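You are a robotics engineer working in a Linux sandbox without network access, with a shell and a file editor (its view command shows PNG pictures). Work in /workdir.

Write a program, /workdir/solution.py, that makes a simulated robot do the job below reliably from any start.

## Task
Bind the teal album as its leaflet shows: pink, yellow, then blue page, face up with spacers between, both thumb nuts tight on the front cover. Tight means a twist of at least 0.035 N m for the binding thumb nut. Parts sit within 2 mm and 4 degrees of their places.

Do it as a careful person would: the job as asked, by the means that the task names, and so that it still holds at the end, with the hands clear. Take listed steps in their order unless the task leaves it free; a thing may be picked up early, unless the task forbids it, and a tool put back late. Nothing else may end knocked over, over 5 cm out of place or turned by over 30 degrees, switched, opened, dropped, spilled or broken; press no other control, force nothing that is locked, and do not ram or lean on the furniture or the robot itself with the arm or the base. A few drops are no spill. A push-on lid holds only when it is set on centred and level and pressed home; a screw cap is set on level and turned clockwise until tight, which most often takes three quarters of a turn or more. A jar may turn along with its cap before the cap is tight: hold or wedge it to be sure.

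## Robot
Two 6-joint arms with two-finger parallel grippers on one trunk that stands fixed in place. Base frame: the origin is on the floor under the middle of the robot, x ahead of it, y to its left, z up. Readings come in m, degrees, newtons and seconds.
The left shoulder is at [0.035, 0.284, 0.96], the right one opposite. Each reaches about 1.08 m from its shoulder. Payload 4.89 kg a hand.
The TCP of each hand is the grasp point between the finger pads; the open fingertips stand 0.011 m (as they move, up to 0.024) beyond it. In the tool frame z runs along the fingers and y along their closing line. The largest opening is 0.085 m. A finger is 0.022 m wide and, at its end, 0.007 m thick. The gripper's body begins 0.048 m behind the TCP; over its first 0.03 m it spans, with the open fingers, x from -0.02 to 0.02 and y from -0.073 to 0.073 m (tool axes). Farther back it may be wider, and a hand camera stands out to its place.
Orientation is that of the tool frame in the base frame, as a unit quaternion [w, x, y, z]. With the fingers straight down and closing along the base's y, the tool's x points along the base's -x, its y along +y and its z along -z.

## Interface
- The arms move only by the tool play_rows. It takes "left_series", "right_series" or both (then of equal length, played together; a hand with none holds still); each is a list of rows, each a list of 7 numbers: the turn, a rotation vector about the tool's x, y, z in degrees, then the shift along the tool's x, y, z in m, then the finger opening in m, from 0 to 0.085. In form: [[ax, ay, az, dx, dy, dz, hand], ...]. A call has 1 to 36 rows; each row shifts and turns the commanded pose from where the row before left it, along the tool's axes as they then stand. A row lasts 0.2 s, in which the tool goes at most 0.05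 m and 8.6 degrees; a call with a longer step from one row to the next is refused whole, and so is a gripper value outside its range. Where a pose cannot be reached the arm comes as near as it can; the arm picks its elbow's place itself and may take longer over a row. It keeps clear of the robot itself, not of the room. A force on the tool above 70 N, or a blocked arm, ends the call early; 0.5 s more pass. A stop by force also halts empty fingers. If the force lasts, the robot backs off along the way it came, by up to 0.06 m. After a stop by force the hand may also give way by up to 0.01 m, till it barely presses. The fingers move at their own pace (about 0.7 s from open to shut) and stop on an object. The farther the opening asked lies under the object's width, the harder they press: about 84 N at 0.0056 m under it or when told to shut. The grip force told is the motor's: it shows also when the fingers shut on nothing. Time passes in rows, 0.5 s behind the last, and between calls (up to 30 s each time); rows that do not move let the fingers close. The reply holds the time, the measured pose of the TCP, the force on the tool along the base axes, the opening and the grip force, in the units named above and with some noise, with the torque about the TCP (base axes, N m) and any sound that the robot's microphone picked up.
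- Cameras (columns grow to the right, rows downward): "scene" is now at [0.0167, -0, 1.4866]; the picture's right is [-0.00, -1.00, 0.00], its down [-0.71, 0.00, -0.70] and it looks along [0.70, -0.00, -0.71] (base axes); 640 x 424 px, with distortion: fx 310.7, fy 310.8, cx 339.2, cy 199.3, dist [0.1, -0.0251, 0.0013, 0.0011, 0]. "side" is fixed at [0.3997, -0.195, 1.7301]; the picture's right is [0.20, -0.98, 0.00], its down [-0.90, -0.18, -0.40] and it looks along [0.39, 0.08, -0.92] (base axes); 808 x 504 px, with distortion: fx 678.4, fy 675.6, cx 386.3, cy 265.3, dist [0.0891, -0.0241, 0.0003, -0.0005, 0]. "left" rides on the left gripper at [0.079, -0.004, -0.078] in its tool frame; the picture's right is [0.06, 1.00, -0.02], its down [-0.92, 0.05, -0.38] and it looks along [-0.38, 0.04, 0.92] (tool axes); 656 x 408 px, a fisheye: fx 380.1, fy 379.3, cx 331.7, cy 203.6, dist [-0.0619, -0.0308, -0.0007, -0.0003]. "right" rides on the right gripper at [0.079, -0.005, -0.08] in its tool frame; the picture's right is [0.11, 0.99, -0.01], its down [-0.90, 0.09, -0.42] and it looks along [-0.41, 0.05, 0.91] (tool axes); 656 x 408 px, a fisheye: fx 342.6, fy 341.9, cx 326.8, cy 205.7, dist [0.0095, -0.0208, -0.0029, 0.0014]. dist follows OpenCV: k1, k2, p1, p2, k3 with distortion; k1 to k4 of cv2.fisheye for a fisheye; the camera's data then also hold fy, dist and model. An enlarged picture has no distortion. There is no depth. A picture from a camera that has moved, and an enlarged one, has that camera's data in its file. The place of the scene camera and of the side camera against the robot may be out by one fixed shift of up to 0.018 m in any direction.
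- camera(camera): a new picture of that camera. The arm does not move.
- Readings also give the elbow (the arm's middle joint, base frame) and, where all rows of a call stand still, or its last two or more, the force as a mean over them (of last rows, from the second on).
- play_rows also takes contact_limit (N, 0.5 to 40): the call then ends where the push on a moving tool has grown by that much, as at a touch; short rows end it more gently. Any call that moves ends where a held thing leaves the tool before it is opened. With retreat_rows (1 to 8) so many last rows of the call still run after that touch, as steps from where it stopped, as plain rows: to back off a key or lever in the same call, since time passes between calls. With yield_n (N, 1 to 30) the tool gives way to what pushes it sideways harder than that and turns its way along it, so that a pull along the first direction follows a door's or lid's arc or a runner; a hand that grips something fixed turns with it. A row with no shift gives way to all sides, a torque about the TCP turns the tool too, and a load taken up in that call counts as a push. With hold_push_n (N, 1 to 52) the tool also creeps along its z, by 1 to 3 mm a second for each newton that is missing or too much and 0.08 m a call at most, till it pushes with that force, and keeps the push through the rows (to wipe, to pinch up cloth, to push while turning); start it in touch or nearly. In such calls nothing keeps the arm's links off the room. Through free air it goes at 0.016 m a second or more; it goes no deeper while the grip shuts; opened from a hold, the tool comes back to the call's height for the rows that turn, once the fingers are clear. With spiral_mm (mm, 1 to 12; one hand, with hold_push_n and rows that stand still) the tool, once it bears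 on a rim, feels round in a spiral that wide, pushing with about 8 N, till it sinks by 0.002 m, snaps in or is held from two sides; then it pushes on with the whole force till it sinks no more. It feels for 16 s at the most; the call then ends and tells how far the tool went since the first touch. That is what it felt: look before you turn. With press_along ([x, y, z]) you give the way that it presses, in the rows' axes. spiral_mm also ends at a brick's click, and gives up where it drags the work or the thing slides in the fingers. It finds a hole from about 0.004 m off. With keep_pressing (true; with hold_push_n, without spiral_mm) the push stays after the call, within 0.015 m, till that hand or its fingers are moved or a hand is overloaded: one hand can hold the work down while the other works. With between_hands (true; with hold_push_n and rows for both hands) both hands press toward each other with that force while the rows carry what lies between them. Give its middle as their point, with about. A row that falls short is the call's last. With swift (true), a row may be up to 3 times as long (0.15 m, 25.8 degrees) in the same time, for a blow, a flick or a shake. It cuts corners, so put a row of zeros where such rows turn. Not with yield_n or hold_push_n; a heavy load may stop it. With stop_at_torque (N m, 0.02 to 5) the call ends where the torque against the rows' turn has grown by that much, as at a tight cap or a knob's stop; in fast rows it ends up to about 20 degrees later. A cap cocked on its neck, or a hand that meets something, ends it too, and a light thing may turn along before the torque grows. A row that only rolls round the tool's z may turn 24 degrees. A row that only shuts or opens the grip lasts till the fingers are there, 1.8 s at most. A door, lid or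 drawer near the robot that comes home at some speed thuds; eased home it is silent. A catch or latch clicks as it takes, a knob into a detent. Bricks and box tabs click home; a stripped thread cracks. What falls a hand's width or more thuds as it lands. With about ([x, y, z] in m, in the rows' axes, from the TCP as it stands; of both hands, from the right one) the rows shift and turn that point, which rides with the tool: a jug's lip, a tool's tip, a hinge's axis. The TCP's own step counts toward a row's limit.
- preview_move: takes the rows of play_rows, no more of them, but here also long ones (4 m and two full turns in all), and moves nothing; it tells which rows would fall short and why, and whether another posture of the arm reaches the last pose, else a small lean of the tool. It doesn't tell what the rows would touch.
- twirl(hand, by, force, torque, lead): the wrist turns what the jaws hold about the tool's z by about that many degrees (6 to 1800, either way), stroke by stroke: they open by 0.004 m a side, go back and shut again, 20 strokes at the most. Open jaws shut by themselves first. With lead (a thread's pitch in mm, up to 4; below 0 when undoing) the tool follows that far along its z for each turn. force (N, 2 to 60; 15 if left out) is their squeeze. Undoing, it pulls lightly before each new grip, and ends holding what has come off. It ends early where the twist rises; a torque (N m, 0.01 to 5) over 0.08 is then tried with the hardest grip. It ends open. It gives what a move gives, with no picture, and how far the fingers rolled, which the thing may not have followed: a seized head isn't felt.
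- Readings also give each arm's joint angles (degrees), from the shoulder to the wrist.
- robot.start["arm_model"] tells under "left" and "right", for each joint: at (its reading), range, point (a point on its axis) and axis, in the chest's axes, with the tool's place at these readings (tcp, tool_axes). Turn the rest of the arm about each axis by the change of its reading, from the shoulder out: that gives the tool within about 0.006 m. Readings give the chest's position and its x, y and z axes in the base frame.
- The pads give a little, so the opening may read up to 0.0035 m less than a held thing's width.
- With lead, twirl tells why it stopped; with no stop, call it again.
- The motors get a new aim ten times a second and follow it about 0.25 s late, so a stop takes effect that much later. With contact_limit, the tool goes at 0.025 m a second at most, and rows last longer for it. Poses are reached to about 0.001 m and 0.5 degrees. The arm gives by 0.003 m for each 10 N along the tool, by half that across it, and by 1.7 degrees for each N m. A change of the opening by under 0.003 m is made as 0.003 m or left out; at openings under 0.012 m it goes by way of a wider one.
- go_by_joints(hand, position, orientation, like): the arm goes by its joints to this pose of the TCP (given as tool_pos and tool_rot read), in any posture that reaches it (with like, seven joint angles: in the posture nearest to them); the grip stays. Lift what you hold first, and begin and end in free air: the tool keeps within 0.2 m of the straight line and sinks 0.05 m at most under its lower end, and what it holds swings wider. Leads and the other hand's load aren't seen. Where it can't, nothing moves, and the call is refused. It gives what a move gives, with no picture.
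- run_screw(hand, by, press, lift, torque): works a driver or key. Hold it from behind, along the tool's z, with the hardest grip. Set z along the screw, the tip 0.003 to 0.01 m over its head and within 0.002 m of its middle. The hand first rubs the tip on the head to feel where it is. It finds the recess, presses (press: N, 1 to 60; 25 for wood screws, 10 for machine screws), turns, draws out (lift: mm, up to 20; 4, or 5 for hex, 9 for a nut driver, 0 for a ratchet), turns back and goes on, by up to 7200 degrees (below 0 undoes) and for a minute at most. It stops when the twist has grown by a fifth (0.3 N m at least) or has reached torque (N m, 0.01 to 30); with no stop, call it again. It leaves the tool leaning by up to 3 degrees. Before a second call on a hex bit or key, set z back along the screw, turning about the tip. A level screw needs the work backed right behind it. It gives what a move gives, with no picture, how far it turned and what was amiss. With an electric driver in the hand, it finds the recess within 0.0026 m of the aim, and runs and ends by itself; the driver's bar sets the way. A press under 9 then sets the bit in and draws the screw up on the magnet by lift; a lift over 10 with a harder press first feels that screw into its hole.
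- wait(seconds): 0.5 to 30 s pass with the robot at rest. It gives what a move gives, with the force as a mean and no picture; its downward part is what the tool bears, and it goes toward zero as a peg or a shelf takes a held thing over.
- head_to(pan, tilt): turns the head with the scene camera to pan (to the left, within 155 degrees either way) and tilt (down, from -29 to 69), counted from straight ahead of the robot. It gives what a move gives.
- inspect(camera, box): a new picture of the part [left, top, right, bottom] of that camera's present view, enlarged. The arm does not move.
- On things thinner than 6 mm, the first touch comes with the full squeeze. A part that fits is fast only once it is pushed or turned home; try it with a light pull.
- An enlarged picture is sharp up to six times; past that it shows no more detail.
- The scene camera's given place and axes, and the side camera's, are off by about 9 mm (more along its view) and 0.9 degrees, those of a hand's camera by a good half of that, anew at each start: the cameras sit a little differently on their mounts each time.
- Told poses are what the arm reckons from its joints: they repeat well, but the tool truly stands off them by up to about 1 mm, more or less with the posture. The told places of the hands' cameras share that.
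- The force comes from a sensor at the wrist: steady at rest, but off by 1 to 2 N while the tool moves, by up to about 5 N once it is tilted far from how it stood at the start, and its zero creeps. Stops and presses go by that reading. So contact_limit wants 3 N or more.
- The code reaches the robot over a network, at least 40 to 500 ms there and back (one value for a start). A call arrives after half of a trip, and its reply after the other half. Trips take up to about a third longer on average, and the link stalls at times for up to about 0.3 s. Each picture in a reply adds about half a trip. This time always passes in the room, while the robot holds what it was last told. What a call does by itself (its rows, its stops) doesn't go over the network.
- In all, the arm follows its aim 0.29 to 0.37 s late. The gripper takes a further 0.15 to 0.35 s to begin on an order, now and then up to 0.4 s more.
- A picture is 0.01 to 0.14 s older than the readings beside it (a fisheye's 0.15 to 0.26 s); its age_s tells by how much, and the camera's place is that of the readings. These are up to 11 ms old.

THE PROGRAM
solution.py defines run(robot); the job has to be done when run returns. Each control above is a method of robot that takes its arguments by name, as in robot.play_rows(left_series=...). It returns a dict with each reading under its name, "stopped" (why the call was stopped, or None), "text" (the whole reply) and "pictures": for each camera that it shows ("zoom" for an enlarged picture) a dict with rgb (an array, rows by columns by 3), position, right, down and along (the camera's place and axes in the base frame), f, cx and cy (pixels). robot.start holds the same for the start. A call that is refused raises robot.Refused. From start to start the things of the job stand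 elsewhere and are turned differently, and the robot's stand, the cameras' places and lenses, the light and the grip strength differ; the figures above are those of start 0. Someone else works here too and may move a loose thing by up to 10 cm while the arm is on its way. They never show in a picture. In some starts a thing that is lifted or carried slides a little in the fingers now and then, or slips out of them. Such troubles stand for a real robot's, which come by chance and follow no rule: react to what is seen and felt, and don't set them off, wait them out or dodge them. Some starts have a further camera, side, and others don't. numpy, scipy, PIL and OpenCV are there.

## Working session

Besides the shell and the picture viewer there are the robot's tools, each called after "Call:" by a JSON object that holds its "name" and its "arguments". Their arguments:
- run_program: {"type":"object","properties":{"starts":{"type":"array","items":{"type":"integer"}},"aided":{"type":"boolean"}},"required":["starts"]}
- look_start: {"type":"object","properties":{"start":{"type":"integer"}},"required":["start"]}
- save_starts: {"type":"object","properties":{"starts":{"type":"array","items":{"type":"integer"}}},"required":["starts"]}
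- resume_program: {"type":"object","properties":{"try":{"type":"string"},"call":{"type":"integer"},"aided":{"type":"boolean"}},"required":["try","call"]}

Start 0 reads:
clock: 0.0
left_tool_pos: [0.6208, 0.1781, 1.0245]
left_tool_rot: [0.0, 0.001, 1.0, 0.0]
left_ft_force: [0.0, 0.0, 0.0]
left_wrist_torque: [0.0, 0.0, 0.0]
left_gripper_width: 0.0853
left_grip_force: 0.0
left_joint angles: [10.7, 16.0, 0.0, 89.1, 105.1, 90.0, 10.5]
left_elbow: [0.1737, 0.391, 1.369]
right_tool_pos: [0.5213, -0.206, 1.0217]
right_tool_rot: [0.0, 0.0, 1.0, 0.0]
right_ft_force: [0.0, 0.0, 0.0]
right_wrist_torque: [0.0, 0.0, 0.0]
right_gripper_width: 0.0853
right_grip_force: 0.1
right_joint angles: [9.6, 2.4, 0.0, 105.6, 108.0, 90.0, 9.6]
right_elbow: [0.0761, -0.4098, 1.385]
chest position: [-0.0001, -0.0002, 0.9601]
chest axes: [[1.0, 0.0, 0.0], [0.0, 1.0, 0.0], [0.0, 0.0, 1.0]]
head pan, tilt: [0.0, 45.4]
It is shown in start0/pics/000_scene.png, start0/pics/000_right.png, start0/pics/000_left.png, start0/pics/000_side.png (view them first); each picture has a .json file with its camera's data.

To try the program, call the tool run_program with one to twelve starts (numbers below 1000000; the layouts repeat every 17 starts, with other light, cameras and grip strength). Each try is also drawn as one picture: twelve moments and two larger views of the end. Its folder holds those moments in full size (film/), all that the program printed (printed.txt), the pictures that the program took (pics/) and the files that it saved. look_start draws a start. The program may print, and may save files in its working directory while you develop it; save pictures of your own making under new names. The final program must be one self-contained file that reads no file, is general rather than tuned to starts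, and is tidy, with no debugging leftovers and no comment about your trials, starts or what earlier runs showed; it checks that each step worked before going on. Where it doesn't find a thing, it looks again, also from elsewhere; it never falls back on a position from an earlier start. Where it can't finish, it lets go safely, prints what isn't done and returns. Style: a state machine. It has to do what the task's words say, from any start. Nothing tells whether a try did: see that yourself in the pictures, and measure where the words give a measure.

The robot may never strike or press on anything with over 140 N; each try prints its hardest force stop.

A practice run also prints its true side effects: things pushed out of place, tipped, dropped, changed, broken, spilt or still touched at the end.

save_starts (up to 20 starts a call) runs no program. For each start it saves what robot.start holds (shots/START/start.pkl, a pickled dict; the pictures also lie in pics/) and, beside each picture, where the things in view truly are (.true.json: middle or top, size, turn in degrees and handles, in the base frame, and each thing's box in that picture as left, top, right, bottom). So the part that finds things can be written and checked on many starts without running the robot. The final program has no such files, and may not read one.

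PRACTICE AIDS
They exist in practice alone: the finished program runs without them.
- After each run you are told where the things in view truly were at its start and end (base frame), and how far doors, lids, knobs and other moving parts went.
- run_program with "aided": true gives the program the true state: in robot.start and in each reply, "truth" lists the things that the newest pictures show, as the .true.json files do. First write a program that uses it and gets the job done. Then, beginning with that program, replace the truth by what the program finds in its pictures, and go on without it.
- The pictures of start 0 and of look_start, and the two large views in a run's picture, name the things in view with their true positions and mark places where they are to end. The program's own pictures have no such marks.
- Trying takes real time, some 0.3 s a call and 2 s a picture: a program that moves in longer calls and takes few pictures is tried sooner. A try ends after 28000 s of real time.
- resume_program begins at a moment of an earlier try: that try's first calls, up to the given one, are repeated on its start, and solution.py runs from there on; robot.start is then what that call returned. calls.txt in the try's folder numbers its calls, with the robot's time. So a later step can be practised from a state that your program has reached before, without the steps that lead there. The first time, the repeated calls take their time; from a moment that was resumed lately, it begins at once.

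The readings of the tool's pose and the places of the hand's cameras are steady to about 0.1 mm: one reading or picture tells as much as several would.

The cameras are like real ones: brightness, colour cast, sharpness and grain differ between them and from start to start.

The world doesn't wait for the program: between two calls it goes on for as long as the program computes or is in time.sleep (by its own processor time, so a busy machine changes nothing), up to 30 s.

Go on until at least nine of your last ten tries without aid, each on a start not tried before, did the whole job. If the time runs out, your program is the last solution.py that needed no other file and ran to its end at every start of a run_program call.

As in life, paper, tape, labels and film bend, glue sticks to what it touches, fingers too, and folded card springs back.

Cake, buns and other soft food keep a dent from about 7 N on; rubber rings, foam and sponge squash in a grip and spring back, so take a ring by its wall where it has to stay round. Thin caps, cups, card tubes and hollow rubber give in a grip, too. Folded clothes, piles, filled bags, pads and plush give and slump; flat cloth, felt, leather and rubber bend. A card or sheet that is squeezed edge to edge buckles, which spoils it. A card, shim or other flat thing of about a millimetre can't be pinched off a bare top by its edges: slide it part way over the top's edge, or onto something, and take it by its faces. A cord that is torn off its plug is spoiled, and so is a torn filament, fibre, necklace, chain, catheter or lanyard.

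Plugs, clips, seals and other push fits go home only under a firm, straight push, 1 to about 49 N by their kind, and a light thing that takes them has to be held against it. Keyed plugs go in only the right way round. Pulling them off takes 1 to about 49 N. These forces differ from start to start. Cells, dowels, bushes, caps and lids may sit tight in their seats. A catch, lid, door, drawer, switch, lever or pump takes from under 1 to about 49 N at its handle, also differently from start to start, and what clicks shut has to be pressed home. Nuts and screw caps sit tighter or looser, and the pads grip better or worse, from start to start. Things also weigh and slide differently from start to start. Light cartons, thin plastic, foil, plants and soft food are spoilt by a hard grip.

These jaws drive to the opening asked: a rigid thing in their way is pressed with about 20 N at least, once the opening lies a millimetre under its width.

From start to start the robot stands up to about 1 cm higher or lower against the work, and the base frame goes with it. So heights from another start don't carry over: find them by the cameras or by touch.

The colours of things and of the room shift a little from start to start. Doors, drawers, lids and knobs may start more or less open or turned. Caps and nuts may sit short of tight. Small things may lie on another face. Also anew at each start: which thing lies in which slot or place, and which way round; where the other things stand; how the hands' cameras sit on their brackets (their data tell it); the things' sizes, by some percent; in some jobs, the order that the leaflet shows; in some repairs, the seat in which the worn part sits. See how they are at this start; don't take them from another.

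```bash
cd /workdir; ls -laR . | head -50; nproc; free -g; python3 -c "import cv2, numpy, scipy; print(cv2.__version__, numpy.__version__, scipy.__version__)"; for f in start0/pics/*.json; do echo $f; cat $f; echo; done
```

```text
.:
total 16
drwxr-xr-x  4 agent agent 4096 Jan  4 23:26 .
drwxr-xr-x 22 root  root  4096 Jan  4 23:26 ..
drwxr-xr-x  2 agent agent 4096 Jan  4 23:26 pics
drwxr-xr-x  3 agent agent 4096 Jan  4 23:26 start0

./pics:
total 8
drwxr-xr-x 2 agent agent 4096 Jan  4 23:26 .
drwxr-xr-x 4 agent agent 4096 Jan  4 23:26 ..

./start0:
total 12
drwxr-xr-x 3 agent agent 4096 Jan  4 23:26 .
drwxr-xr-x 4 agent agent 4096 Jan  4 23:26 ..
drwxr-xr-x 2 agent agent 4096 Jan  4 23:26 pics

./start0/pics:
total 1888
drwxr-xr-x 2 agent agent   4096 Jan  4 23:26 .
drwxr-xr-x 3 agent agent   4096 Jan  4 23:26 ..
-rw-r--r-- 1 agent agent    276 Jan  1  1970 000_left.json
-rw-r--r-- 1 agent agent 409218 Jan  1  1970 000_left.png
-rw-r--r-- 1 agent agent    276 Jan  1  1970 000_right.json
-rw-r--r-- 1 agent agent 394265 Jan  1  1970 000_right.png
-rw-r--r-- 1 agent agent    269 Jan  1  1970 000_scene.json
-rw-r--r-- 1 agent agent 432785 Jan  1  1970 000_scene.png
-rw-r--r-- 1 agent agent    276 Jan  1  1970 000_side.json
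-rw-r--r-- 1 agent agent 664087 Jan  1  1970 000_side.png
2
               total        used        free      shared  buff/cache   available
Mem:               3           0           3           0           0           3
Swap:              0           0           0
4.12.0 2.3.5 1.16.1
start0/pics/000_left.json
{"position": [0.5419, 0.173, 1.1046], "right": [-0.0536, 0.9984, 0.0176], "down": [0.9237, 0.0429, 0.3805], "along": [0.3792, 0.0367, -0.9246], "f": 380.1, "cx": 331.7, "cy": 203.6, "fy": 379.3, "dist": [-0.0619, -0.0308, -0.0007, -0.0003], "model": "fisheye", "age_s": 0.163}
start0/pics/000_right.json
{"position": [0.4408, -0.2108, 1.1022], "right": [-0.1071, 0.9942, 0.0096], "down": [0.9037, 0.0933, 0.4178], "along": [0.4145, 0.0534, -0.9085], "f": 342.6, "cx": 326.8, "cy": 205.7, "fy": 341.9, "dist": [0.0095, -0.0208, -0.0029, 0.0014], "model": "fisheye", "age_s": 0.164}
start0/pics/000_scene.json
{"position": [0.0167, -0.0, 1.4866], "right": [-0.0003, -1.0, 0.0], "down": [-0.7119, 0.0002, -0.7023], "along": [0.7023, -0.0002, -0.7119], "f": 310.7, "cx": 339.2, "cy": 199.3, "fy": 310.8, "dist": [0.1, -0.0251, 0.0013, 0.0011, 0], "model": "radial", "age_s": 0.025}
start0/pics/000_side.json
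{"position": [0.3997, -0.195, 1.7301], "right": [0.2007, -0.9797, 0.0], "down": [-0.8991, -0.1842, -0.397], "along": [0.3889, 0.0797, -0.9178], "f": 678.4, "cx": 386.3, "cy": 265.3, "fy": 675.6, "dist": [0.0891, -0.0241, 0.0003, -0.0005, 0], "model": "radial", "age_s": 0.035}
```

View /workdir/start0/pics/000_scene.png

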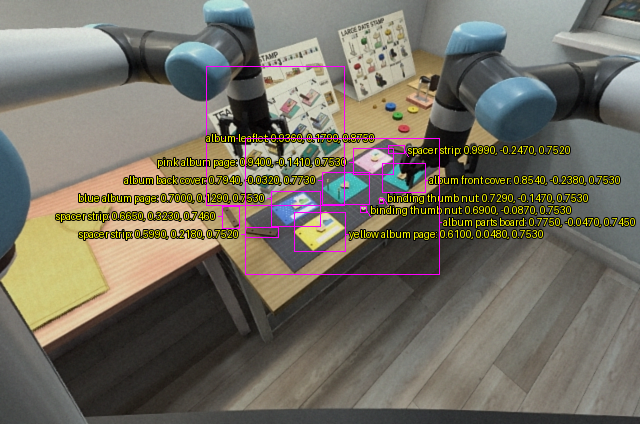

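View /workdir/start0/pics/000_side.png

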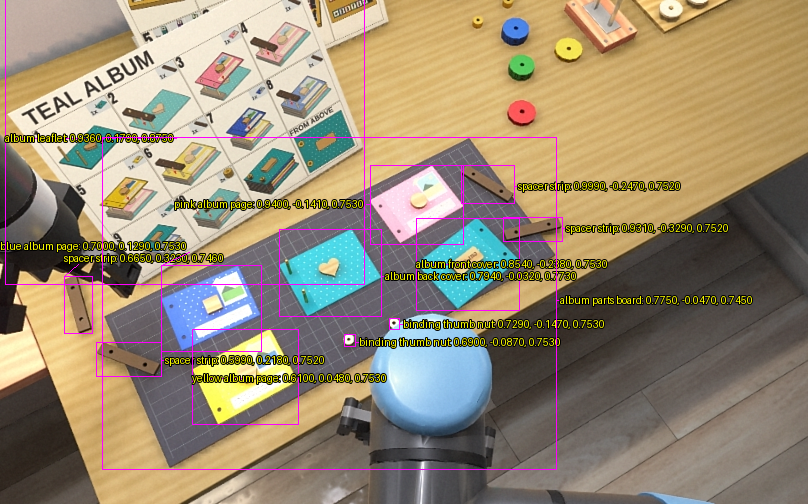

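View /workdir/start0/pics/000_left.png

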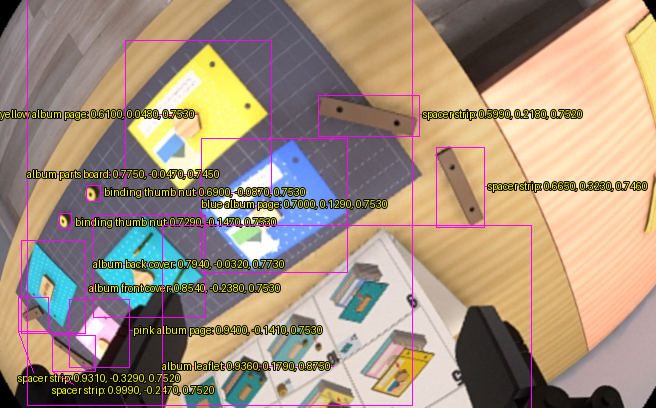

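View /workdir/start0/pics/000_right.png

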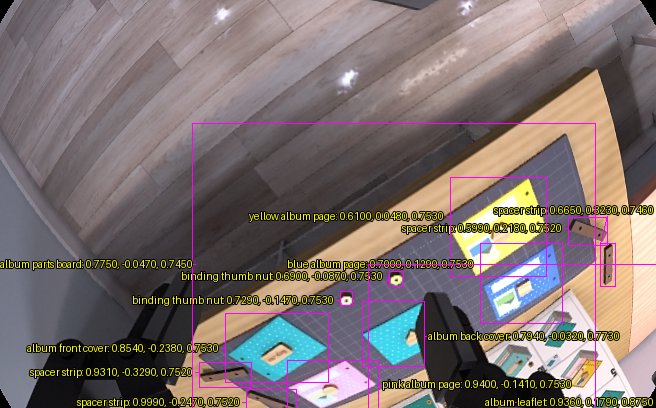

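Call:
{"name": "save_starts", "arguments": {"starts": [0,1,2,3,4,5,6,7,8,9,10,11,12,13,14,15,16,17,18,19]}}

```text
shots/0: start.pkl, pics/000_scene.true.json, pics/000_right.true.json, pics/000_left.true.json, pics/000_side.true.json
shots/1: start.pkl, pics/000_scene.true.json, pics/000_right.true.json, pics/000_left.true.json, pics/000_side.true.json
shots/2: start.pkl, pics/000_scene.true.json, pics/000_right.true.json, pics/000_left.true.json, pics/000_side.true.json
shots/3: start.pkl, pics/000_scene.true.json, pics/000_right.true.json, pics/000_left.true.json, pics/000_side.true.json
shots/4: start.pkl, pics/000_scene.true.json, pics/000_right.true.json, pics/000_left.true.json, pics/000_side.true.json
shots/5: start.pkl, pics/000_scene.true.json, pics/000_right.true.json, pics/000_left.true.json, pics/000_side.true.json
shots/6: start.pkl, pics/000_scene.true.json, pics/000_right.true.json, pics/000_left.true.json, pics/000_side.true.json
shots/7: start.pkl, pics/000_scene.true.json, pics/000_right.true.json, pics/000_left.true.json, pics/000_side.true.json
shots/8: start.pkl, pics/000_scene.true.json, pics/000_right.true.json, pics/000_left.true.json, pics/000_side.true.json
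shots/9: start.pkl, pics/000_scene.true.json, pics/000_right.true.json, pics/000_left.true.json, pics/000_side.true.json
shots/10: start.pkl, pics/000_scene.true.json, pics/000_right.true.json, pics/000_left.true.json, pics/000_side.true.json
shots/11: start.pkl, pics/000_scene.true.json, pics/000_right.true.json, pics/000_left.true.json, pics/000_side.true.json
shots/12: start.pkl, pics/000_scene.true.json, pics/000_right.true.json, pics/000_left.true.json, pics/000_side.true.json
shots/13: start.pkl, pics/000_scene.true.json, pics/000_right.true.json, pics/000_left.true.json, pics/000_side.true.json
shots/14: start.pkl, pics/000_scene.true.json, pics/000_right.true.json, pics/000_left.true.json, pics/000_side.true.json
shots/15: start.pkl, pics/000_scene.true.json, pics/000_right.true.json, pics/000_left.true.json, pics/000_side.true.json
shots/16: start.pkl, pics/000_scene.true.json, pics/000_right.true.json, pics/000_left.true.json, pics/000_side.true.json
shots/17: start.pkl, pics/000_scene.true.json, pics/000_right.true.json, pics/000_left.true.json, pics/000_side.true.json
shots/18: start.pkl, pics/000_scene.true.json, pics/000_right.true.json, pics/000_left.true.json, pics/000_side.true.json
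shots/19: start.pkl, pics/000_scene.true.json, pics/000_right.true.json, pics/000_left.true.json, pics/000_side.true.json
```

```bash
cd /workdir; ls -R shots/0 shots/1; cat shots/0/pics/000_side.true.json; python3 -c "
import pickle
s=pickle.load(open('shots/0/start.pkl','rb'))
for k,v in s.items():
    if k=='pictures':
        for c,p in v.items(): print(c,{a:(b.shape if a=='rgb' else b) for a,b in p.items()})
    else: print(repr(k),v)
"
```

```text
shots/0:
pics
start.pkl

shots/0/pics:
000_left.json
000_left.png
000_left.true.json
000_right.json
000_right.png
000_right.true.json
000_scene.json
000_scene.png
000_scene.true.json
000_side.json
000_side.png
000_side.true.json

shots/1:
pics
start.pkl

shots/1/pics:
000_left.json
000_left.png
000_left.true.json
000_right.json
000_right.png
000_right.true.json
000_scene.json
000_scene.png
000_scene.true.json
000_side.json
000_side.png
000_side.true.json
{"time_s": 0.0, "things": [{"name": "spacer strip", "centre": [0.599, 0.218, 0.752], "size": [0.017, 0.091, 0.008], "yaw": 171.0, "tilt": 0, "foot_top_z": [0.748, 0.756], "box": [96, 342, 161, 376]}, {"name": "pink album page", "centre": [0.94, -0.141, 0.753], "size": [0.123, 0.091, 0.01], "yaw": -45.0, "tilt": 0, "foot_top_z": [0.748, 0.758], "box": [370, 165, 463, 244]}, {"name": "spacer strip", "centre": [0.665, 0.323, 0.746], "size": [0.017, 0.091, 0.008], "yaw": -55.0, "tilt": 0, "foot_top_z": [0.742, 0.75], "box": [64, 276, 92, 333]}, {"name": "yellow album page", "centre": [0.61, 0.048, 0.753], "size": [0.123, 0.091, 0.01], "yaw": -48.0, "tilt": 0, "foot_top_z": [0.748, 0.757], "box": [192, 329, 298, 424]}, {"name": "spacer strip", "centre": [0.931, -0.329, 0.752], "size": [0.017, 0.091, 0.008], "yaw": 27.0, "tilt": 0, "foot_top_z": [0.748, 0.756], "box": [503, 217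, 562, 241]}, {"name": "blue album page", "centre": [0.7, 0.129, 0.753], "size": [0.123, 0.091, 0.01], "yaw": -51.0, "tilt": 0, "foot_top_z": [0.748, 0.757], "box": [161, 265, 261, 351]}, {"name": "spacer strip", "centre": [0.999, -0.247, 0.752], "size": [0.017, 0.091, 0.008], "yaw": 155.0, "tilt": 0, "foot_top_z": [0.748, 0.756], "box": [461, 165, 514, 203]}, {"name": "album front cover", "centre": [0.854, -0.238, 0.753], "size": [0.128, 0.097, 0.011], "yaw": 141.0, "tilt": 0, "foot_top_z": [0.748, 0.758], "box": [416, 218, 519, 310]}, {"name": "binding thumb nut", "centre": [0.69, -0.087, 0.753], "size": [0.016, 0.016, 0.011], "yaw": 24.0, "tilt": 0, "foot_top_z": [0.748, 0.758], "box": [344, 334, 355, 346]}, {"name": "binding thumb nut", "centre": [0.729, -0.147, 0.753], "size": [0.016, 0.016, 0.011], "yaw": -25.0, "tilt": 0, "foot_top_z": [0.748, 0.758], "box": [389, 318, 399, 329]}, {"name": "album leaflet", "centre": [0.936, 0.179, 0.875], "size": [0.42, 0.193, 0.265], "yaw": -41.0, "tilt": 0, "foot_top_z": [0.742, 1.007], "box": [5, -7, 364, 284]}, {"name": "album back cover", "centre": [0.794, -0.032, 0.773], "size": [0.128, 0.097, 0.051], "yaw": -48.0, "tilt": 0, "foot_top_z": [0.748, 0.799], "box": [279, 229, 381, 316]}, {"name": "album parts board", "centre": [0.775, -0.047, 0.745], "size": [0.646, 0.252, 0.006], "yaw": -48.0, "tilt": 0, "foot_top_z": [0.742, 0.748], "box": [102, 137, 556, 469]}]}'stopped' None
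'text' clock: 0.0
left_tool_pos: [0.6208, 0.1781, 1.0245]
left_tool_rot: [0.0, 0.001, 1.0, 0.0]
left_ft_force: [0.0, 0.0, 0.0]
left_wrist_torque: [0.0, 0.0, 0.0]
left_gripper_width: 0.0853
left_grip_force: 0.0
left_joint angles: [10.7, 16.0, 0.0, 89.1, 105.1, 90.0, 10.5]
left_elbow: [0.1737, 0.391, 1.369]
right_tool_pos: [0.5213, -0.206, 1.0217]
right_tool_rot: [0.0, 0.0, 1.0, 0.0]
right_ft_force: [0.0, 0.0, 0.0]
right_wrist_torque: [0.0, 0.0, 0.0]
right_gripper_width: 0.0853
right_grip_force: 0.1
right_joint angles: [9.6, 2.4, 0.0, 105.6, 108.0, 90.0, 9.6]
right_elbow: [0.0761, -0.4098, 1.385]
chest position: [-0.0001, -0.0002, 0.9601]
chest axes: [[1.0, 0.0, 0.0], [0.0, 1.0, 0.0], [0.0, 0.0, 1.0]]
head pan, tilt: [0.0, 45.4]
'clock' 0.0
'left_tool_pos' [0.6208, 0.1781, 1.0245]
'left_tool_rot' [0.0, 0.001, 1.0, 0.0]
'left_ft_force' [0.0, 0.0, 0.0]
'left_wrist_torque' [0.0, 0.0, 0.0]
'left_gripper_width' 0.0853
'left_grip_force' 0.0
'left_joint angles' [10.7, 16.0, 0.0, 89.1, 105.1, 90.0, 10.5]
'left_elbow' [0.1737, 0.391, 1.369]
'right_tool_pos' [0.5213, -0.206, 1.0217]
'right_tool_rot' [0.0, 0.0, 1.0, 0.0]
'right_ft_force' [0.0, 0.0, 0.0]
'right_wrist_torque' [0.0, 0.0, 0.0]
'right_gripper_width' 0.0853
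'right_grip_force' 0.1
'right_joint angles' [9.6, 2.4, 0.0, 105.6, 108.0, 90.0, 9.6]
'right_elbow' [0.0761, -0.4098, 1.385]
'chest position' [-0.0001, -0.0002, 0.9601]
'chest axes' [[1.0, 0.0, 0.0], [0.0, 1.0, 0.0], [0.0, 0.0, 1.0]]
'head pan, tilt' [0.0, 45.4]
scene {'position': array([ 0.0167, -0.    ,  1.4866]), 'right': array([-3.e-04, -1.e+00,  0.e+00]), 'down': array([-7.119e-01,  2.000e-04, -7.023e-01]), 'along': array([ 7.023e-01, -2.000e-04, -7.119e-01]), 'f': 310.7, 'cx': 339.2, 'cy': 199.3, 'fy': 310.8, 'dist': array([ 0.1   , -0.0251,  0.0013,  0.0011,  0.    ]), 'model': 'radial', 'age_s': 0.025, 'rgb': (424, 640, 3)}
right {'position': array([ 0.4408, -0.2108,  1.1022]), 'right': array([-0.1071,  0.9942,  0.0096]), 'down': array([0.9037, 0.0933, 0.4178]), 'along': array([ 0.4145,  0.0534, -0.9085]), 'f': 342.6, 'cx': 326.8, 'cy': 205.7, 'fy': 341.9, 'dist': array([ 0.0095, -0.0208, -0.0029,  0.0014]), 'model': 'fisheye', 'age_s': 0.164, 'rgb': (408, 656, 3)}
left {'position': array([0.5419, 0.173 , 1.1046]), 'right': array([-0.0536,  0.9984,  0.0176]), 'down': array([0.9237, 0.0429, 0.3805]), 'along': array([ 0.3792,  0.0367, -0.9246]), 'f': 380.1, 'cx': 331.7, 'cy': 203.6, 'fy': 379.3, 'dist': array([-0.0619, -0.0308, -0.0007, -0.0003]), 'model': 'fisheye', 'age_s': 0.163, 'rgb': (408, 656, 3)}
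side {'position': array([ 0.3997, -0.195 ,  1.7301]), 'right': array([ 0.2007, -0.9797,  0.    ]), 'down': array([-0.8991, -0.1842, -0.397 ]), 'along': array([ 0.3889,  0.0797, -0.9178]), 'f': 678.4, 'cx': 386.3, 'cy': 265.3, 'fy': 675.6, 'dist': array([ 0.0891, -0.0241,  0.0003, -0.0005,  0.    ]), 'model': 'radial', 'age_s': 0.035, 'rgb': (504, 808, 3)}
'arm_model' {'left': {'at': [10.65, 16.02, 0.0, 89.07, 105.09, 90.04, 10.53], 'range': [[-170.0, 170.0], [-95.0, 112.0], [0.0, 0.0], [2.0, 164.0], [-66.0, 273.0], [-170.0, 170.0], [-175.0, 175.0]], 'point': [[0.06, 0.42, 0.0], [0.0345, 0.2844, 0.0], [0.0345, 0.2844, 0.0], [0.174, 0.3914, 0.4085], [0.5459, 0.3215, 0.3064], [0.5224, 0.1967, 0.3064], [0.6207, 0.1783, 0.2064]], 'axis': [[0.0, 0.0, -1.0], [0.1848, 0.9828, 0.0], [0.0, 0.0, 0.0], [0.1848, 0.9828, 0.0], [-0.1848, -0.9828, 0.0], [0.9828, -0.1848, -0.0001], [-0.0001, -0.0007, 1.0]], 'slides': [False, False, False, False, False, False, False], 'tcp': [0.6207, 0.1783, 0.0644], 'tool_axes': [[-1.0, 0.0021, -0.0001], [0.0021, 1.0, 0.0007], [0.0001, 0.0007, -1.0]]}, 'right': {'at': [9.6, 2.39, 0.0, 105.58, 107.96, 89.98, 9.6], 'range': [[-170.0, 170.0], [-95.0, 112.0], [0.0, 0.0], [2.0, 164.0], [-66.0, 273.0], [-170.0, 170.0], [-175.0, 175.0]], 'point': [[0.06, -0.42, 0.0], [0.037, -0.2839, 0.0], [0.037, -0.2839, 0.0], [0.0763, -0.4101, 0.4246], [0.4439, -0.3479, 0.3037], [0.4228, -0.2227, 0.3037], [0.5213, -0.206, 0.2037]], 'axis': [[0.0, 0.0, 1.0], [-0.1668, 0.986, 0.0], [0.0, 0.0, 0.0], [-0.1668, 0.986, 0.0], [0.1668, -0.986, 0.0], [-0.986, -0.1668, 0.0002], [-0.0002, 0.0003, -1.0]], 'slides': [False, False, False, False, False, False, False], 'tcp': [0.5213, -0.206, 0.0616], 'tool_axes': [[-1.0, 0.0, 0.0002], [0.0, 1.0, 0.0003], [-0.0002, 0.0003, -1.0]]}}
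```

```bash
cd /workdir; mkdir -p dev; cat > dev/lst.py <<'E'
import pickle,json,glob,sys,numpy as np
for n in map(int,sys.argv[1:]):
    s=pickle.load(open(f'shots/{n}/start.pkl','rb'))
    T={}
    for f in glob.glob(f'shots/{n}/pics/*.true.json'):
        for t in json.load(open(f))['things']:
            T[(t['name'],tuple(t['centre']))]=t
    print('==',n,list(s['pictures']),s['left_tool_pos'],s['right_tool_pos'],s['head pan, tilt'],s['chest position'])
    print('   ',[(c,p['rgb'].shape[:2],p['f'],p.get('model')) for c,p in s['pictures'].items()])
    b=[t for t in T.values() if t['name']=='album parts board'][0]
    a=np.radians(b['yaw']);R=np.array([[np.cos(a),np.sin(a)],[-np.sin(a),np.cos(a)]])
    for k in sorted(T):
        t=T[k]
        loc=R@(np.array(t['centre'][:2])-b['centre'][:2])
        print('   %-20s'%t['name'],t['centre'],t['size'],t['yaw'],t['tilt'],t['foot_top_z'],'| rel',loc.round(3),(t['yaw']-b['yaw']+180)%360-180, {k:v for k,v in t.items() if k not in('name','centre','size','yaw','tilt','foot_top_z','box')} or '')
E
python3 dev/lst.py 0 1 2 3 4 5 6 7
```

```text
== 0 ['scene', 'right', 'left', 'side'] [0.6208, 0.1781, 1.0245] [0.5213, -0.206, 1.0217] [0.0, 45.4] [-0.0001, -0.0002, 0.9601]
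    [('scene', (424, 640), 310.7, 'radial'), ('right', (408, 656), 342.6, 'fisheye'), ('left', (408, 656), 380.1, 'fisheye'), ('side', (504, 808), 678.4, 'radial')]
   album back cover     [0.794, -0.032, 0.773] [0.128, 0.097, 0.051] -48.0 0 [0.748, 0.799] | rel [0.002 0.024] 0.0 
   album front cover    [0.854, -0.238, 0.753] [0.128, 0.097, 0.011] 141.0 0 [0.748, 0.758] | rel [ 0.195 -0.069] -171.0 
   album leaflet        [0.936, 0.179, 0.875] [0.42, 0.193, 0.265] -41.0 0 [0.742, 1.007] | rel [-0.06   0.271] 7.0 
   album parts board    [0.775, -0.047, 0.745] [0.646, 0.252, 0.006] -48.0 0 [0.742, 0.748] | rel [0. 0.] 0.0 
   binding thumb nut    [0.69, -0.087, 0.753] [0.016, 0.016, 0.011] 24.0 0 [0.748, 0.758] | rel [-0.027 -0.09 ] 72.0 
   binding thumb nut    [0.729, -0.147, 0.753] [0.016, 0.016, 0.011] -25.0 0 [0.748, 0.758] | rel [ 0.044 -0.101] 23.0 
   blue album page      [0.7, 0.129, 0.753] [0.123, 0.091, 0.01] -51.0 0 [0.748, 0.757] | rel [-0.181  0.062] -3.0 
   pink album page      [0.94, -0.141, 0.753] [0.123, 0.091, 0.01] -45.0 0 [0.748, 0.758] | rel [0.18 0.06] 3.0 
   spacer strip         [0.599, 0.218, 0.752] [0.017, 0.091, 0.008] 171.0 0 [0.748, 0.756] | rel [-0.315  0.047] -141.0 
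   spacer strip         [0.665, 0.323, 0.746] [0.017, 0.091, 0.008] -55.0 0 [0.742, 0.75] | rel [-0.349  0.166] -7.0 
   spacer strip         [0.931, -0.329, 0.752] [0.017, 0.091, 0.008] 27.0 0 [0.748, 0.756] | rel [ 0.314 -0.073] 75.0 
   spacer strip         [0.999, -0.247, 0.752] [0.017, 0.091, 0.008] 155.0 0 [0.748, 0.756] | rel [0.299 0.033] -157.0 
   yellow album page    [0.61, 0.048, 0.753] [0.123, 0.091, 0.01] -48.0 0 [0.748, 0.757] | rel [-0.181 -0.059] 0.0 
== 1 ['scene', 'right', 'left', 'side'] [0.5955, 0.3517, 1.0748] [0.5786, -0.1493, 0.993] [14.3, 50.6] [0.0001, -0.0001, 0.96]
    [('scene', (424, 640), 250.2, 'radial'), ('right', (408, 656), 359.8, 'fisheye'), ('left', (408, 656), 360.3, 'fisheye'), ('side', (504, 808), 608.9, 'radial')]
   album back cover     [0.714, 0.099, 0.77] [0.126, 0.096, 0.051] -41.0 0 [0.744, 0.795] | rel [0.002 0.023] 0.0 
   album front cover    [0.798, -0.075, 0.75] [0.126, 0.096, 0.011] 140.0 0 [0.744, 0.755] | rel [ 0.179 -0.054] -179.0 
   album leaflet        [0.817, 0.361, 0.871] [0.42, 0.193, 0.265] -44.0 0 [0.738, 1.004] | rel [-0.093  0.288] -3.0 
   album parts board    [0.698, 0.083, 0.741] [0.664, 0.25, 0.006] -41.0 0 [0.738, 0.744] | rel [0. 0.] 0.0 
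   binding thumb nut    [0.588, 0.042, 0.75] [0.015, 0.015, 0.011] -9.0 0 [0.744, 0.755] | rel [-0.056 -0.103] 32.0 
   binding thumb nut    [0.647, -0.003, 0.75] [0.015, 0.015, 0.011] 44.0 0 [0.744, 0.755] | rel [ 0.018 -0.098] 85.0 
   blue album page      [0.597, 0.251, 0.749] [0.122, 0.09, 0.01] -44.0 0 [0.744, 0.754] | rel [-0.186  0.061] -3.0 
   pink album page      [0.877, 0.007, 0.749] [0.122, 0.09, 0.01] -38.0 0 [0.744, 0.754] | rel [0.185 0.06 ] 3.0 
   spacer strip         [0.351, 0.247, 0.742] [0.017, 0.09, 0.008] 123.0 0 [0.738, 0.746] | rel [-0.369 -0.104] 164.0 
   spacer strip         [0.486, 0.371, 0.746] [0.017, 0.09, 0.008] 88.0 6 [0.738, 0.754] | rel [-0.349  0.078] 129.0 
   spacer strip         [0.87, -0.161, 0.748] [0.017, 0.09, 0.008] 150.0 0 [0.744, 0.752] | rel [ 0.29  -0.071] -169.0 
   spacer strip         [0.992, -0.08, 0.748] [0.017, 0.09, 0.008] -73.0 0 [0.744, 0.752] | rel [0.329 0.07 ] -32.0 
   yellow album page    [0.518, 0.16, 0.749] [0.122, 0.09, 0.01] -41.0 0 [0.744, 0.754] | rel [-0.186 -0.06 ] 0.0 
== 2 ['scene', 'right', 'left', 'side'] [0.6139, 0.3003, 1.0174] [0.6539, -0.1606, 1.0362] [10.0, 50.3] [-0.0, 0.0, 0.9602]
    [('scene', (424, 640), 314.6, 'radial'), ('right', (408, 656), 336.9, 'fisheye'), ('left', (408, 656), 340.9, 'fisheye'), ('side', (504, 808), 659.7, 'radial')]
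   album back cover     [0.675, 0.129, 0.776] [0.122, 0.093, 0.049] -40.0 0 [0.752, 0.801] | rel [0.002 0.023] 0.0 
   album front cover    [0.743, -0.04, 0.757] [0.122, 0.093, 0.01] 139.0 0 [0.752, 0.762] | rel [ 0.163 -0.063] 179.0 
   album leaflet        [0.853, 0.327, 0.879] [0.42, 0.193, 0.265] -42.0 0 [0.746, 1.011] | rel [0.011 0.289] -2.0 
   album parts board    [0.659, 0.113, 0.749] [0.629, 0.25, 0.006] -40.0 0 [0.746, 0.752] | rel [0. 0.] 0.0 
   binding thumb nut    [0.561, 0.056, 0.757] [0.015, 0.015, 0.01] -69.0 0 [0.752, 0.762] | rel [-0.038 -0.107] -29.0 
   binding thumb nut    [0.607, 0.005, 0.757] [0.015, 0.015, 0.01] 86.0 0 [0.752, 0.762] | rel [ 0.03  -0.116] 126.0 
   blue album page      [0.562, 0.272, 0.756] [0.118, 0.087, 0.009] -43.0 0 [0.752, 0.761] | rel [-0.177  0.059] -3.0 
   pink album page      [0.832, 0.047, 0.756] [0.118, 0.087, 0.009] -37.0 0 [0.752, 0.761] | rel [0.175 0.061] 3.0 
   spacer strip         [0.381, 0.309, 0.753] [0.017, 0.087, 0.007] -128.0 5 [0.746, 0.761] | rel [-0.339 -0.029] -88.0 
   spacer strip         [0.436, 0.42, 0.75] [0.017, 0.087, 0.007] -87.0 0 [0.746, 0.753] | rel [-0.368  0.092] -47.0 
   spacer strip         [0.824, -0.173, 0.755] [0.017, 0.087, 0.007] -125.0 0 [0.752, 0.759] | rel [ 0.31  -0.113] -85.0 
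   spacer strip         [0.876, -0.158, 0.753] [0.017, 0.087, 0.007] -125.0 5 [0.746, 0.761] | rel [ 0.34  -0.068] -85.0 
   yellow album page    [0.485, 0.179, 0.756] [0.118, 0.087, 0.009] -40.0 0 [0.752, 0.761] | rel [-0.176 -0.061] 0.0 
== 3 ['scene', 'right', 'left', 'side'] [0.6175, 0.2609, 1.0421] [0.6047, -0.178, 0.999] [2.8, 46.4] [0.0001, 0.0001, 0.9599]
    [('scene', (424, 640), 318.7, 'radial'), ('right', (408, 656), 354.2, 'fisheye'), ('left', (408, 656), 340.2, 'fisheye'), ('side', (504, 808), 457.2, 'radial')]
   album back cover     [0.787, 0.032, 0.766] [0.128, 0.097, 0.051] -43.0 0 [0.74, 0.791] | rel [0.002 0.023] 0.0 
   album front cover    [0.854, -0.203, 0.745] [0.128, 0.097, 0.011] -146.0 0 [0.74, 0.751] | rel [ 0.211 -0.104] -103.0 
   album leaflet        [0.937, 0.213, 0.867] [0.42, 0.193, 0.265] -42.0 0 [0.734, 0.999] | rel [-0.012  0.257] 1.0 
   album parts board    [0.77, 0.017, 0.737] [0.657, 0.25, 0.006] -43.0 0 [0.734, 0.74] | rel [0. 0.] 0.0 
   binding thumb nut    [0.687, -0.013, 0.745] [0.016, 0.016, 0.011] 85.0 0 [0.74, 0.751] | rel [-0.04  -0.079] 128.0 
   binding thumb nut    [0.745, -0.11, 0.745] [0.016, 0.016, 0.011] 20.0 0 [0.74, 0.751] | rel [ 0.068 -0.11 ] 63.0 
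   blue album page      [0.678, 0.187, 0.745] [0.123, 0.091, 0.01] -46.0 0 [0.74, 0.75] | rel [-0.183  0.062] -3.0 
   pink album page      [0.944, -0.066, 0.745] [0.123, 0.091, 0.01] -40.0 0 [0.74, 0.75] | rel [0.184 0.058] 3.0 
   spacer strip         [0.49, 0.248, 0.741] [0.017, 0.091, 0.008] 57.0 4 [0.734, 0.749] | rel [-0.362 -0.022] 100.0 
   spacer strip         [0.577, 0.32, 0.742] [0.017, 0.091, 0.008] -4.0 6 [0.734, 0.749] | rel [-0.348  0.09 ] 39.0 
   spacer strip         [0.943, -0.252, 0.744] [0.017, 0.091, 0.008] -38.0 0 [0.74, 0.748] | rel [ 0.31  -0.079] 5.0 
   spacer strip         [1.05, -0.134, 0.744] [0.017, 0.091, 0.008] -154.0 0 [0.74, 0.748] | rel [0.308 0.081] -111.0 
   yellow album page    [0.595, 0.1, 0.745] [0.123, 0.091, 0.01] -43.0 0 [0.74, 0.75] | rel [-0.185 -0.059] 0.0 
== 4 ['scene', 'right', 'left', 'side'] [0.5636, 0.3469, 0.9957] [0.6042, -0.1765, 1.0676] [9.8, 52.3] [0.0001, -0.0001, 0.9601]
    [('scene', (424, 640), 254.9, 'radial'), ('right', (408, 656), 349.1, 'fisheye'), ('left', (408, 656), 359.4, 'fisheye'), ('side', (504, 808), 382.9, 'radial')]
   album back cover     [0.694, 0.104, 0.762] [0.13, 0.098, 0.052] -40.0 0 [0.736, 0.789] | rel [0.002 0.024] 0.0 
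   album front cover    [0.796, -0.099, 0.742] [0.13, 0.098, 0.011] -58.0 0 [0.736, 0.747] | rel [ 0.211 -0.066] -18.0 
   album leaflet        [0.832, 0.292, 0.863] [0.42, 0.193, 0.265] -42.0 0 [0.731, 0.996] | rel [-0.013  0.257] -2.0 
   album parts board    [0.677, 0.087, 0.734] [0.654, 0.259, 0.006] -40.0 0 [0.731, 0.736] | rel [0. 0.] 0.0 
   binding thumb nut    [0.585, 0.01, 0.742] [0.016, 0.016, 0.011] 115.0 0 [0.736, 0.747] | rel [-0.021 -0.118] 155.0 
   binding thumb nut    [0.66, -0.045, 0.742] [0.016, 0.016, 0.011] -172.0 0 [0.736, 0.747] | rel [ 0.072 -0.112] -132.0 
   blue album page      [0.576, 0.252, 0.741] [0.125, 0.093, 0.01] -43.0 0 [0.736, 0.746] | rel [-0.183  0.061] -3.0 
   pink album page      [0.857, 0.017, 0.741] [0.125, 0.093, 0.01] -37.0 0 [0.736, 0.746] | rel [0.183 0.062] 3.0 
   spacer strip         [0.34, 0.242, 0.738] [0.018, 0.093, 0.008] 8.0 5 [0.731, 0.745] | rel [-0.358 -0.098] 48.0 
   spacer strip         [0.443, 0.37, 0.735] [0.018, 0.093, 0.008] 122.0 0 [0.731, 0.739] | rel [-0.361  0.066] 162.0 
   spacer strip         [0.864, -0.225, 0.738] [0.018, 0.093, 0.008] 169.0 7 [0.731, 0.746] | rel [ 0.344 -0.119] -151.0 
   spacer strip         [0.945, -0.071, 0.74] [0.018, 0.093, 0.008] -53.0 0 [0.736, 0.744] | rel [0.307 0.051] -13.0 
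   yellow album page    [0.496, 0.157, 0.741] [0.125, 0.093, 0.01] -40.0 0 [0.736, 0.746] | rel [-0.184 -0.063] 0.0 
== 5 ['scene', 'right', 'left', 'side'] [0.5313, 0.1787, 1.0094] [0.6703, -0.228, 1.0414] [2.3, 46.9] [0.0, 0.0001, 0.9597]
    [('scene', (424, 640), 242.6, 'radial'), ('right', (408, 656), 345.8, 'fisheye'), ('left', (408, 656), 347.5, 'fisheye'), ('side', (504, 808), 473.4, 'radial')]
   album back cover     [0.781, 0.003, 0.773] [0.127, 0.097, 0.051] -52.0 0 [0.748, 0.799] | rel [0.002 0.024] 0.0 
   album front cover    [0.821, -0.243, 0.753] [0.127, 0.097, 0.011] 6.0 0 [0.748, 0.759] | rel [ 0.221 -0.096] 58.0 
   album parts board    [0.761, -0.01, 0.745] [0.655, 0.258, 0.006] -52.0 0 [0.742, 0.748] | rel [0. 0.] 0.0 
   binding thumb nut    [0.669, -0.072, 0.753] [0.015, 0.015, 0.011] 137.0 0 [0.748, 0.759] | rel [-0.008 -0.111] -171.0 
   binding thumb nut    [0.701, -0.112, 0.753] [0.015, 0.015, 0.011] -139.0 0 [0.748, 0.759] | rel [ 0.043 -0.11 ] -87.0 
   blue album page      [0.696, 0.173, 0.753] [0.123, 0.091, 0.01] -55.0 0 [0.748, 0.758] | rel [-0.184  0.061] -3.0 
   pink album page      [0.923, -0.115, 0.753] [0.123, 0.091, 0.01] -49.0 0 [0.748, 0.758] | rel [0.182 0.063] 3.0 
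   spacer strip         [0.485, 0.185, 0.752] [0.017, 0.091, 0.008] -166.0 0 [0.748, 0.756] | rel [-0.324 -0.097] -114.0 
   spacer strip         [0.582, 0.288, 0.746] [0.017, 0.091, 0.008] 130.0 0 [0.742, 0.75] | rel [-0.345  0.042] -178.0 
   spacer strip         [0.951, -0.258, 0.752] [0.017, 0.091, 0.008] -82.0 0 [0.748, 0.756] | rel [ 0.312 -0.003] -30.0 
   spacer strip         [1.073, -0.174, 0.75] [0.017, 0.091, 0.008] -122.0 9 [0.742, 0.757] | rel [0.321 0.145] -70.0 
   yellow album page    [0.599, 0.096, 0.753] [0.123, 0.091, 0.01] -52.0 0 [0.748, 0.758] | rel [-0.183 -0.062] 0.0 
== 6 ['scene', 'right', 'left', 'side'] [0.5608, 0.27, 1.0751] [0.5487, -0.1115, 1.0378] [7.6, 51.8] [-0.0001, 0.0001, 0.9599]
    [('scene', (424, 640), 285.2, 'radial'), ('right', (408, 656), 341.0, 'fisheye'), ('left', (408, 656), 358.3, 'fisheye'), ('side', (504, 808), 637.7, 'radial')]
   album back cover     [0.664, 0.069, 0.778] [0.123, 0.093, 0.049] -42.0 0 [0.753, 0.803] | rel [0.002 0.025] 0.0 
   album front cover    [0.741, -0.121, 0.759] [0.123, 0.093, 0.01] -43.0 0 [0.753, 0.764] | rel [ 0.186 -0.065] -1.0 
   album leaflet        [0.849, 0.211, 0.88] [0.42, 0.193, 0.265] -40.0 0 [0.747, 1.013] | rel [0.044 0.254] 2.0 
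   album parts board    [0.646, 0.052, 0.75] [0.658, 0.266, 0.006] -42.0 0 [0.747, 0.753] | rel [0. 0.] 0.0 
   binding thumb nut    [0.58, 0.022, 0.759] [0.015, 0.015, 0.01] -143.0 0 [0.753, 0.764] | rel [-0.029 -0.066] -101.0 
   binding thumb nut    [0.609, -0.055, 0.759] [0.015, 0.015, 0.01] -18.0 0 [0.753, 0.764] | rel [ 0.044 -0.104] 24.0 
   blue album page      [0.552, 0.223, 0.758] [0.119, 0.088, 0.009] -45.0 0 [0.753, 0.763] | rel [-0.184  0.064] -3.0 
   pink album page      [0.825, -0.024, 0.758] [0.119, 0.088, 0.009] -39.0 0 [0.753, 0.763] | rel [0.184 0.063] 3.0 
   spacer strip         [0.319, 0.23, 0.755] [0.017, 0.088, 0.007] 45.0 4 [0.747, 0.762] | rel [-0.362 -0.087] 87.0 
   spacer strip         [0.487, 0.357, 0.757] [0.017, 0.088, 0.007] 5.0 0 [0.753, 0.761] | rel [-0.322  0.12 ] 47.0 
   spacer strip         [0.808, -0.212, 0.757] [0.017, 0.088, 0.007] -10.0 0 [0.753, 0.761] | rel [ 0.297 -0.088] 32.0 
   spacer strip         [0.945, -0.082, 0.757] [0.017, 0.088, 0.007] 128.0 0 [0.753, 0.761] | rel [0.312 0.1  ] 170.0 
   yellow album page    [0.466, 0.128, 0.758] [0.119, 0.088, 0.009] -42.0 0 [0.753, 0.763] | rel [-0.185 -0.064] 0.0 
== 7 ['scene', 'right', 'left', 'side'] [0.5767, 0.3793, 1.0779] [0.6827, -0.1971, 1.0072] [7.8, 48.4] [0.0003, 0.0002, 0.96]
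    [('scene', (424, 640), 325.4, 'radial'), ('right', (408, 656), 353.8, 'fisheye'), ('left', (408, 656), 371.3, 'fisheye'), ('side', (504, 808), 562.6, 'radial')]
   album back cover     [0.732, 0.089, 0.765] [0.127, 0.096, 0.051] -39.0 0 [0.74, 0.79] | rel [0.002 0.023] 0.0 
   album front cover    [0.818, -0.103, 0.745] [0.127, 0.096, 0.011] -42.0 0 [0.74, 0.75] | rel [ 0.189 -0.072] -3.0 
   album parts board    [0.716, 0.072, 0.737] [0.645, 0.253, 0.006] -39.0 0 [0.734, 0.74] | rel [0. 0.] 0.0 
   binding thumb nut    [0.614, 0.018, 0.745] [0.015, 0.015, 0.011] -16.0 0 [0.74, 0.75] | rel [-0.045 -0.106] 23.0 
   binding thumb nut    [0.703, -0.065, 0.745] [0.015, 0.015, 0.011] -74.0 0 [0.74, 0.75] | rel [ 0.076 -0.115] -35.0 
   blue album page      [0.614, 0.232, 0.745] [0.122, 0.09, 0.01] -42.0 0 [0.74, 0.749] | rel [-0.18  0.06] -3.0 
   pink album page      [0.894, 0.006, 0.745] [0.122, 0.09, 0.01] -36.0 0 [0.74, 0.75] | rel [0.18  0.061] 3.0 
   spacer strip         [0.428, 0.237, 0.742] [0.017, 0.09, 0.008] -29.0 17 [0.734, 0.75] | rel [-0.328 -0.053] 10.0 
   spacer strip         [0.545, 0.394, 0.738] [0.017, 0.09, 0.008] -116.0 0 [0.734, 0.742] | rel [-0.336  0.143] -77.0 
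   spacer strip         [0.771, -0.157, 0.738] [0.017, 0.09, 0.008] 50.0 0 [0.734, 0.742] | rel [ 0.187 -0.143] 89.0 
   spacer strip         [1.016, -0.103, 0.741] [0.017, 0.09, 0.008] -55.0 22 [0.734, 0.747] | rel [0.343 0.053] -16.0 
   yellow album page    [0.537, 0.137, 0.745] [0.122, 0.09, 0.01] -39.0 0 [0.74, 0.749] | rel [-0.18  -0.062] 0.0 
```

```bash
cd /workdir; python3 -c "
import cv2,numpy as np
ims=[cv2.resize(cv2.imread(f'shots/{n}/pics/000_scene.png'),(480,320),interpolation=cv2.INTER_AREA) for n in range(20)]
cv2.imwrite('dev/m.png',np.vstack([np.hstack(ims[i*4:i*4+4]) for i in range(5)]))
"
```

```text
(no output)
```

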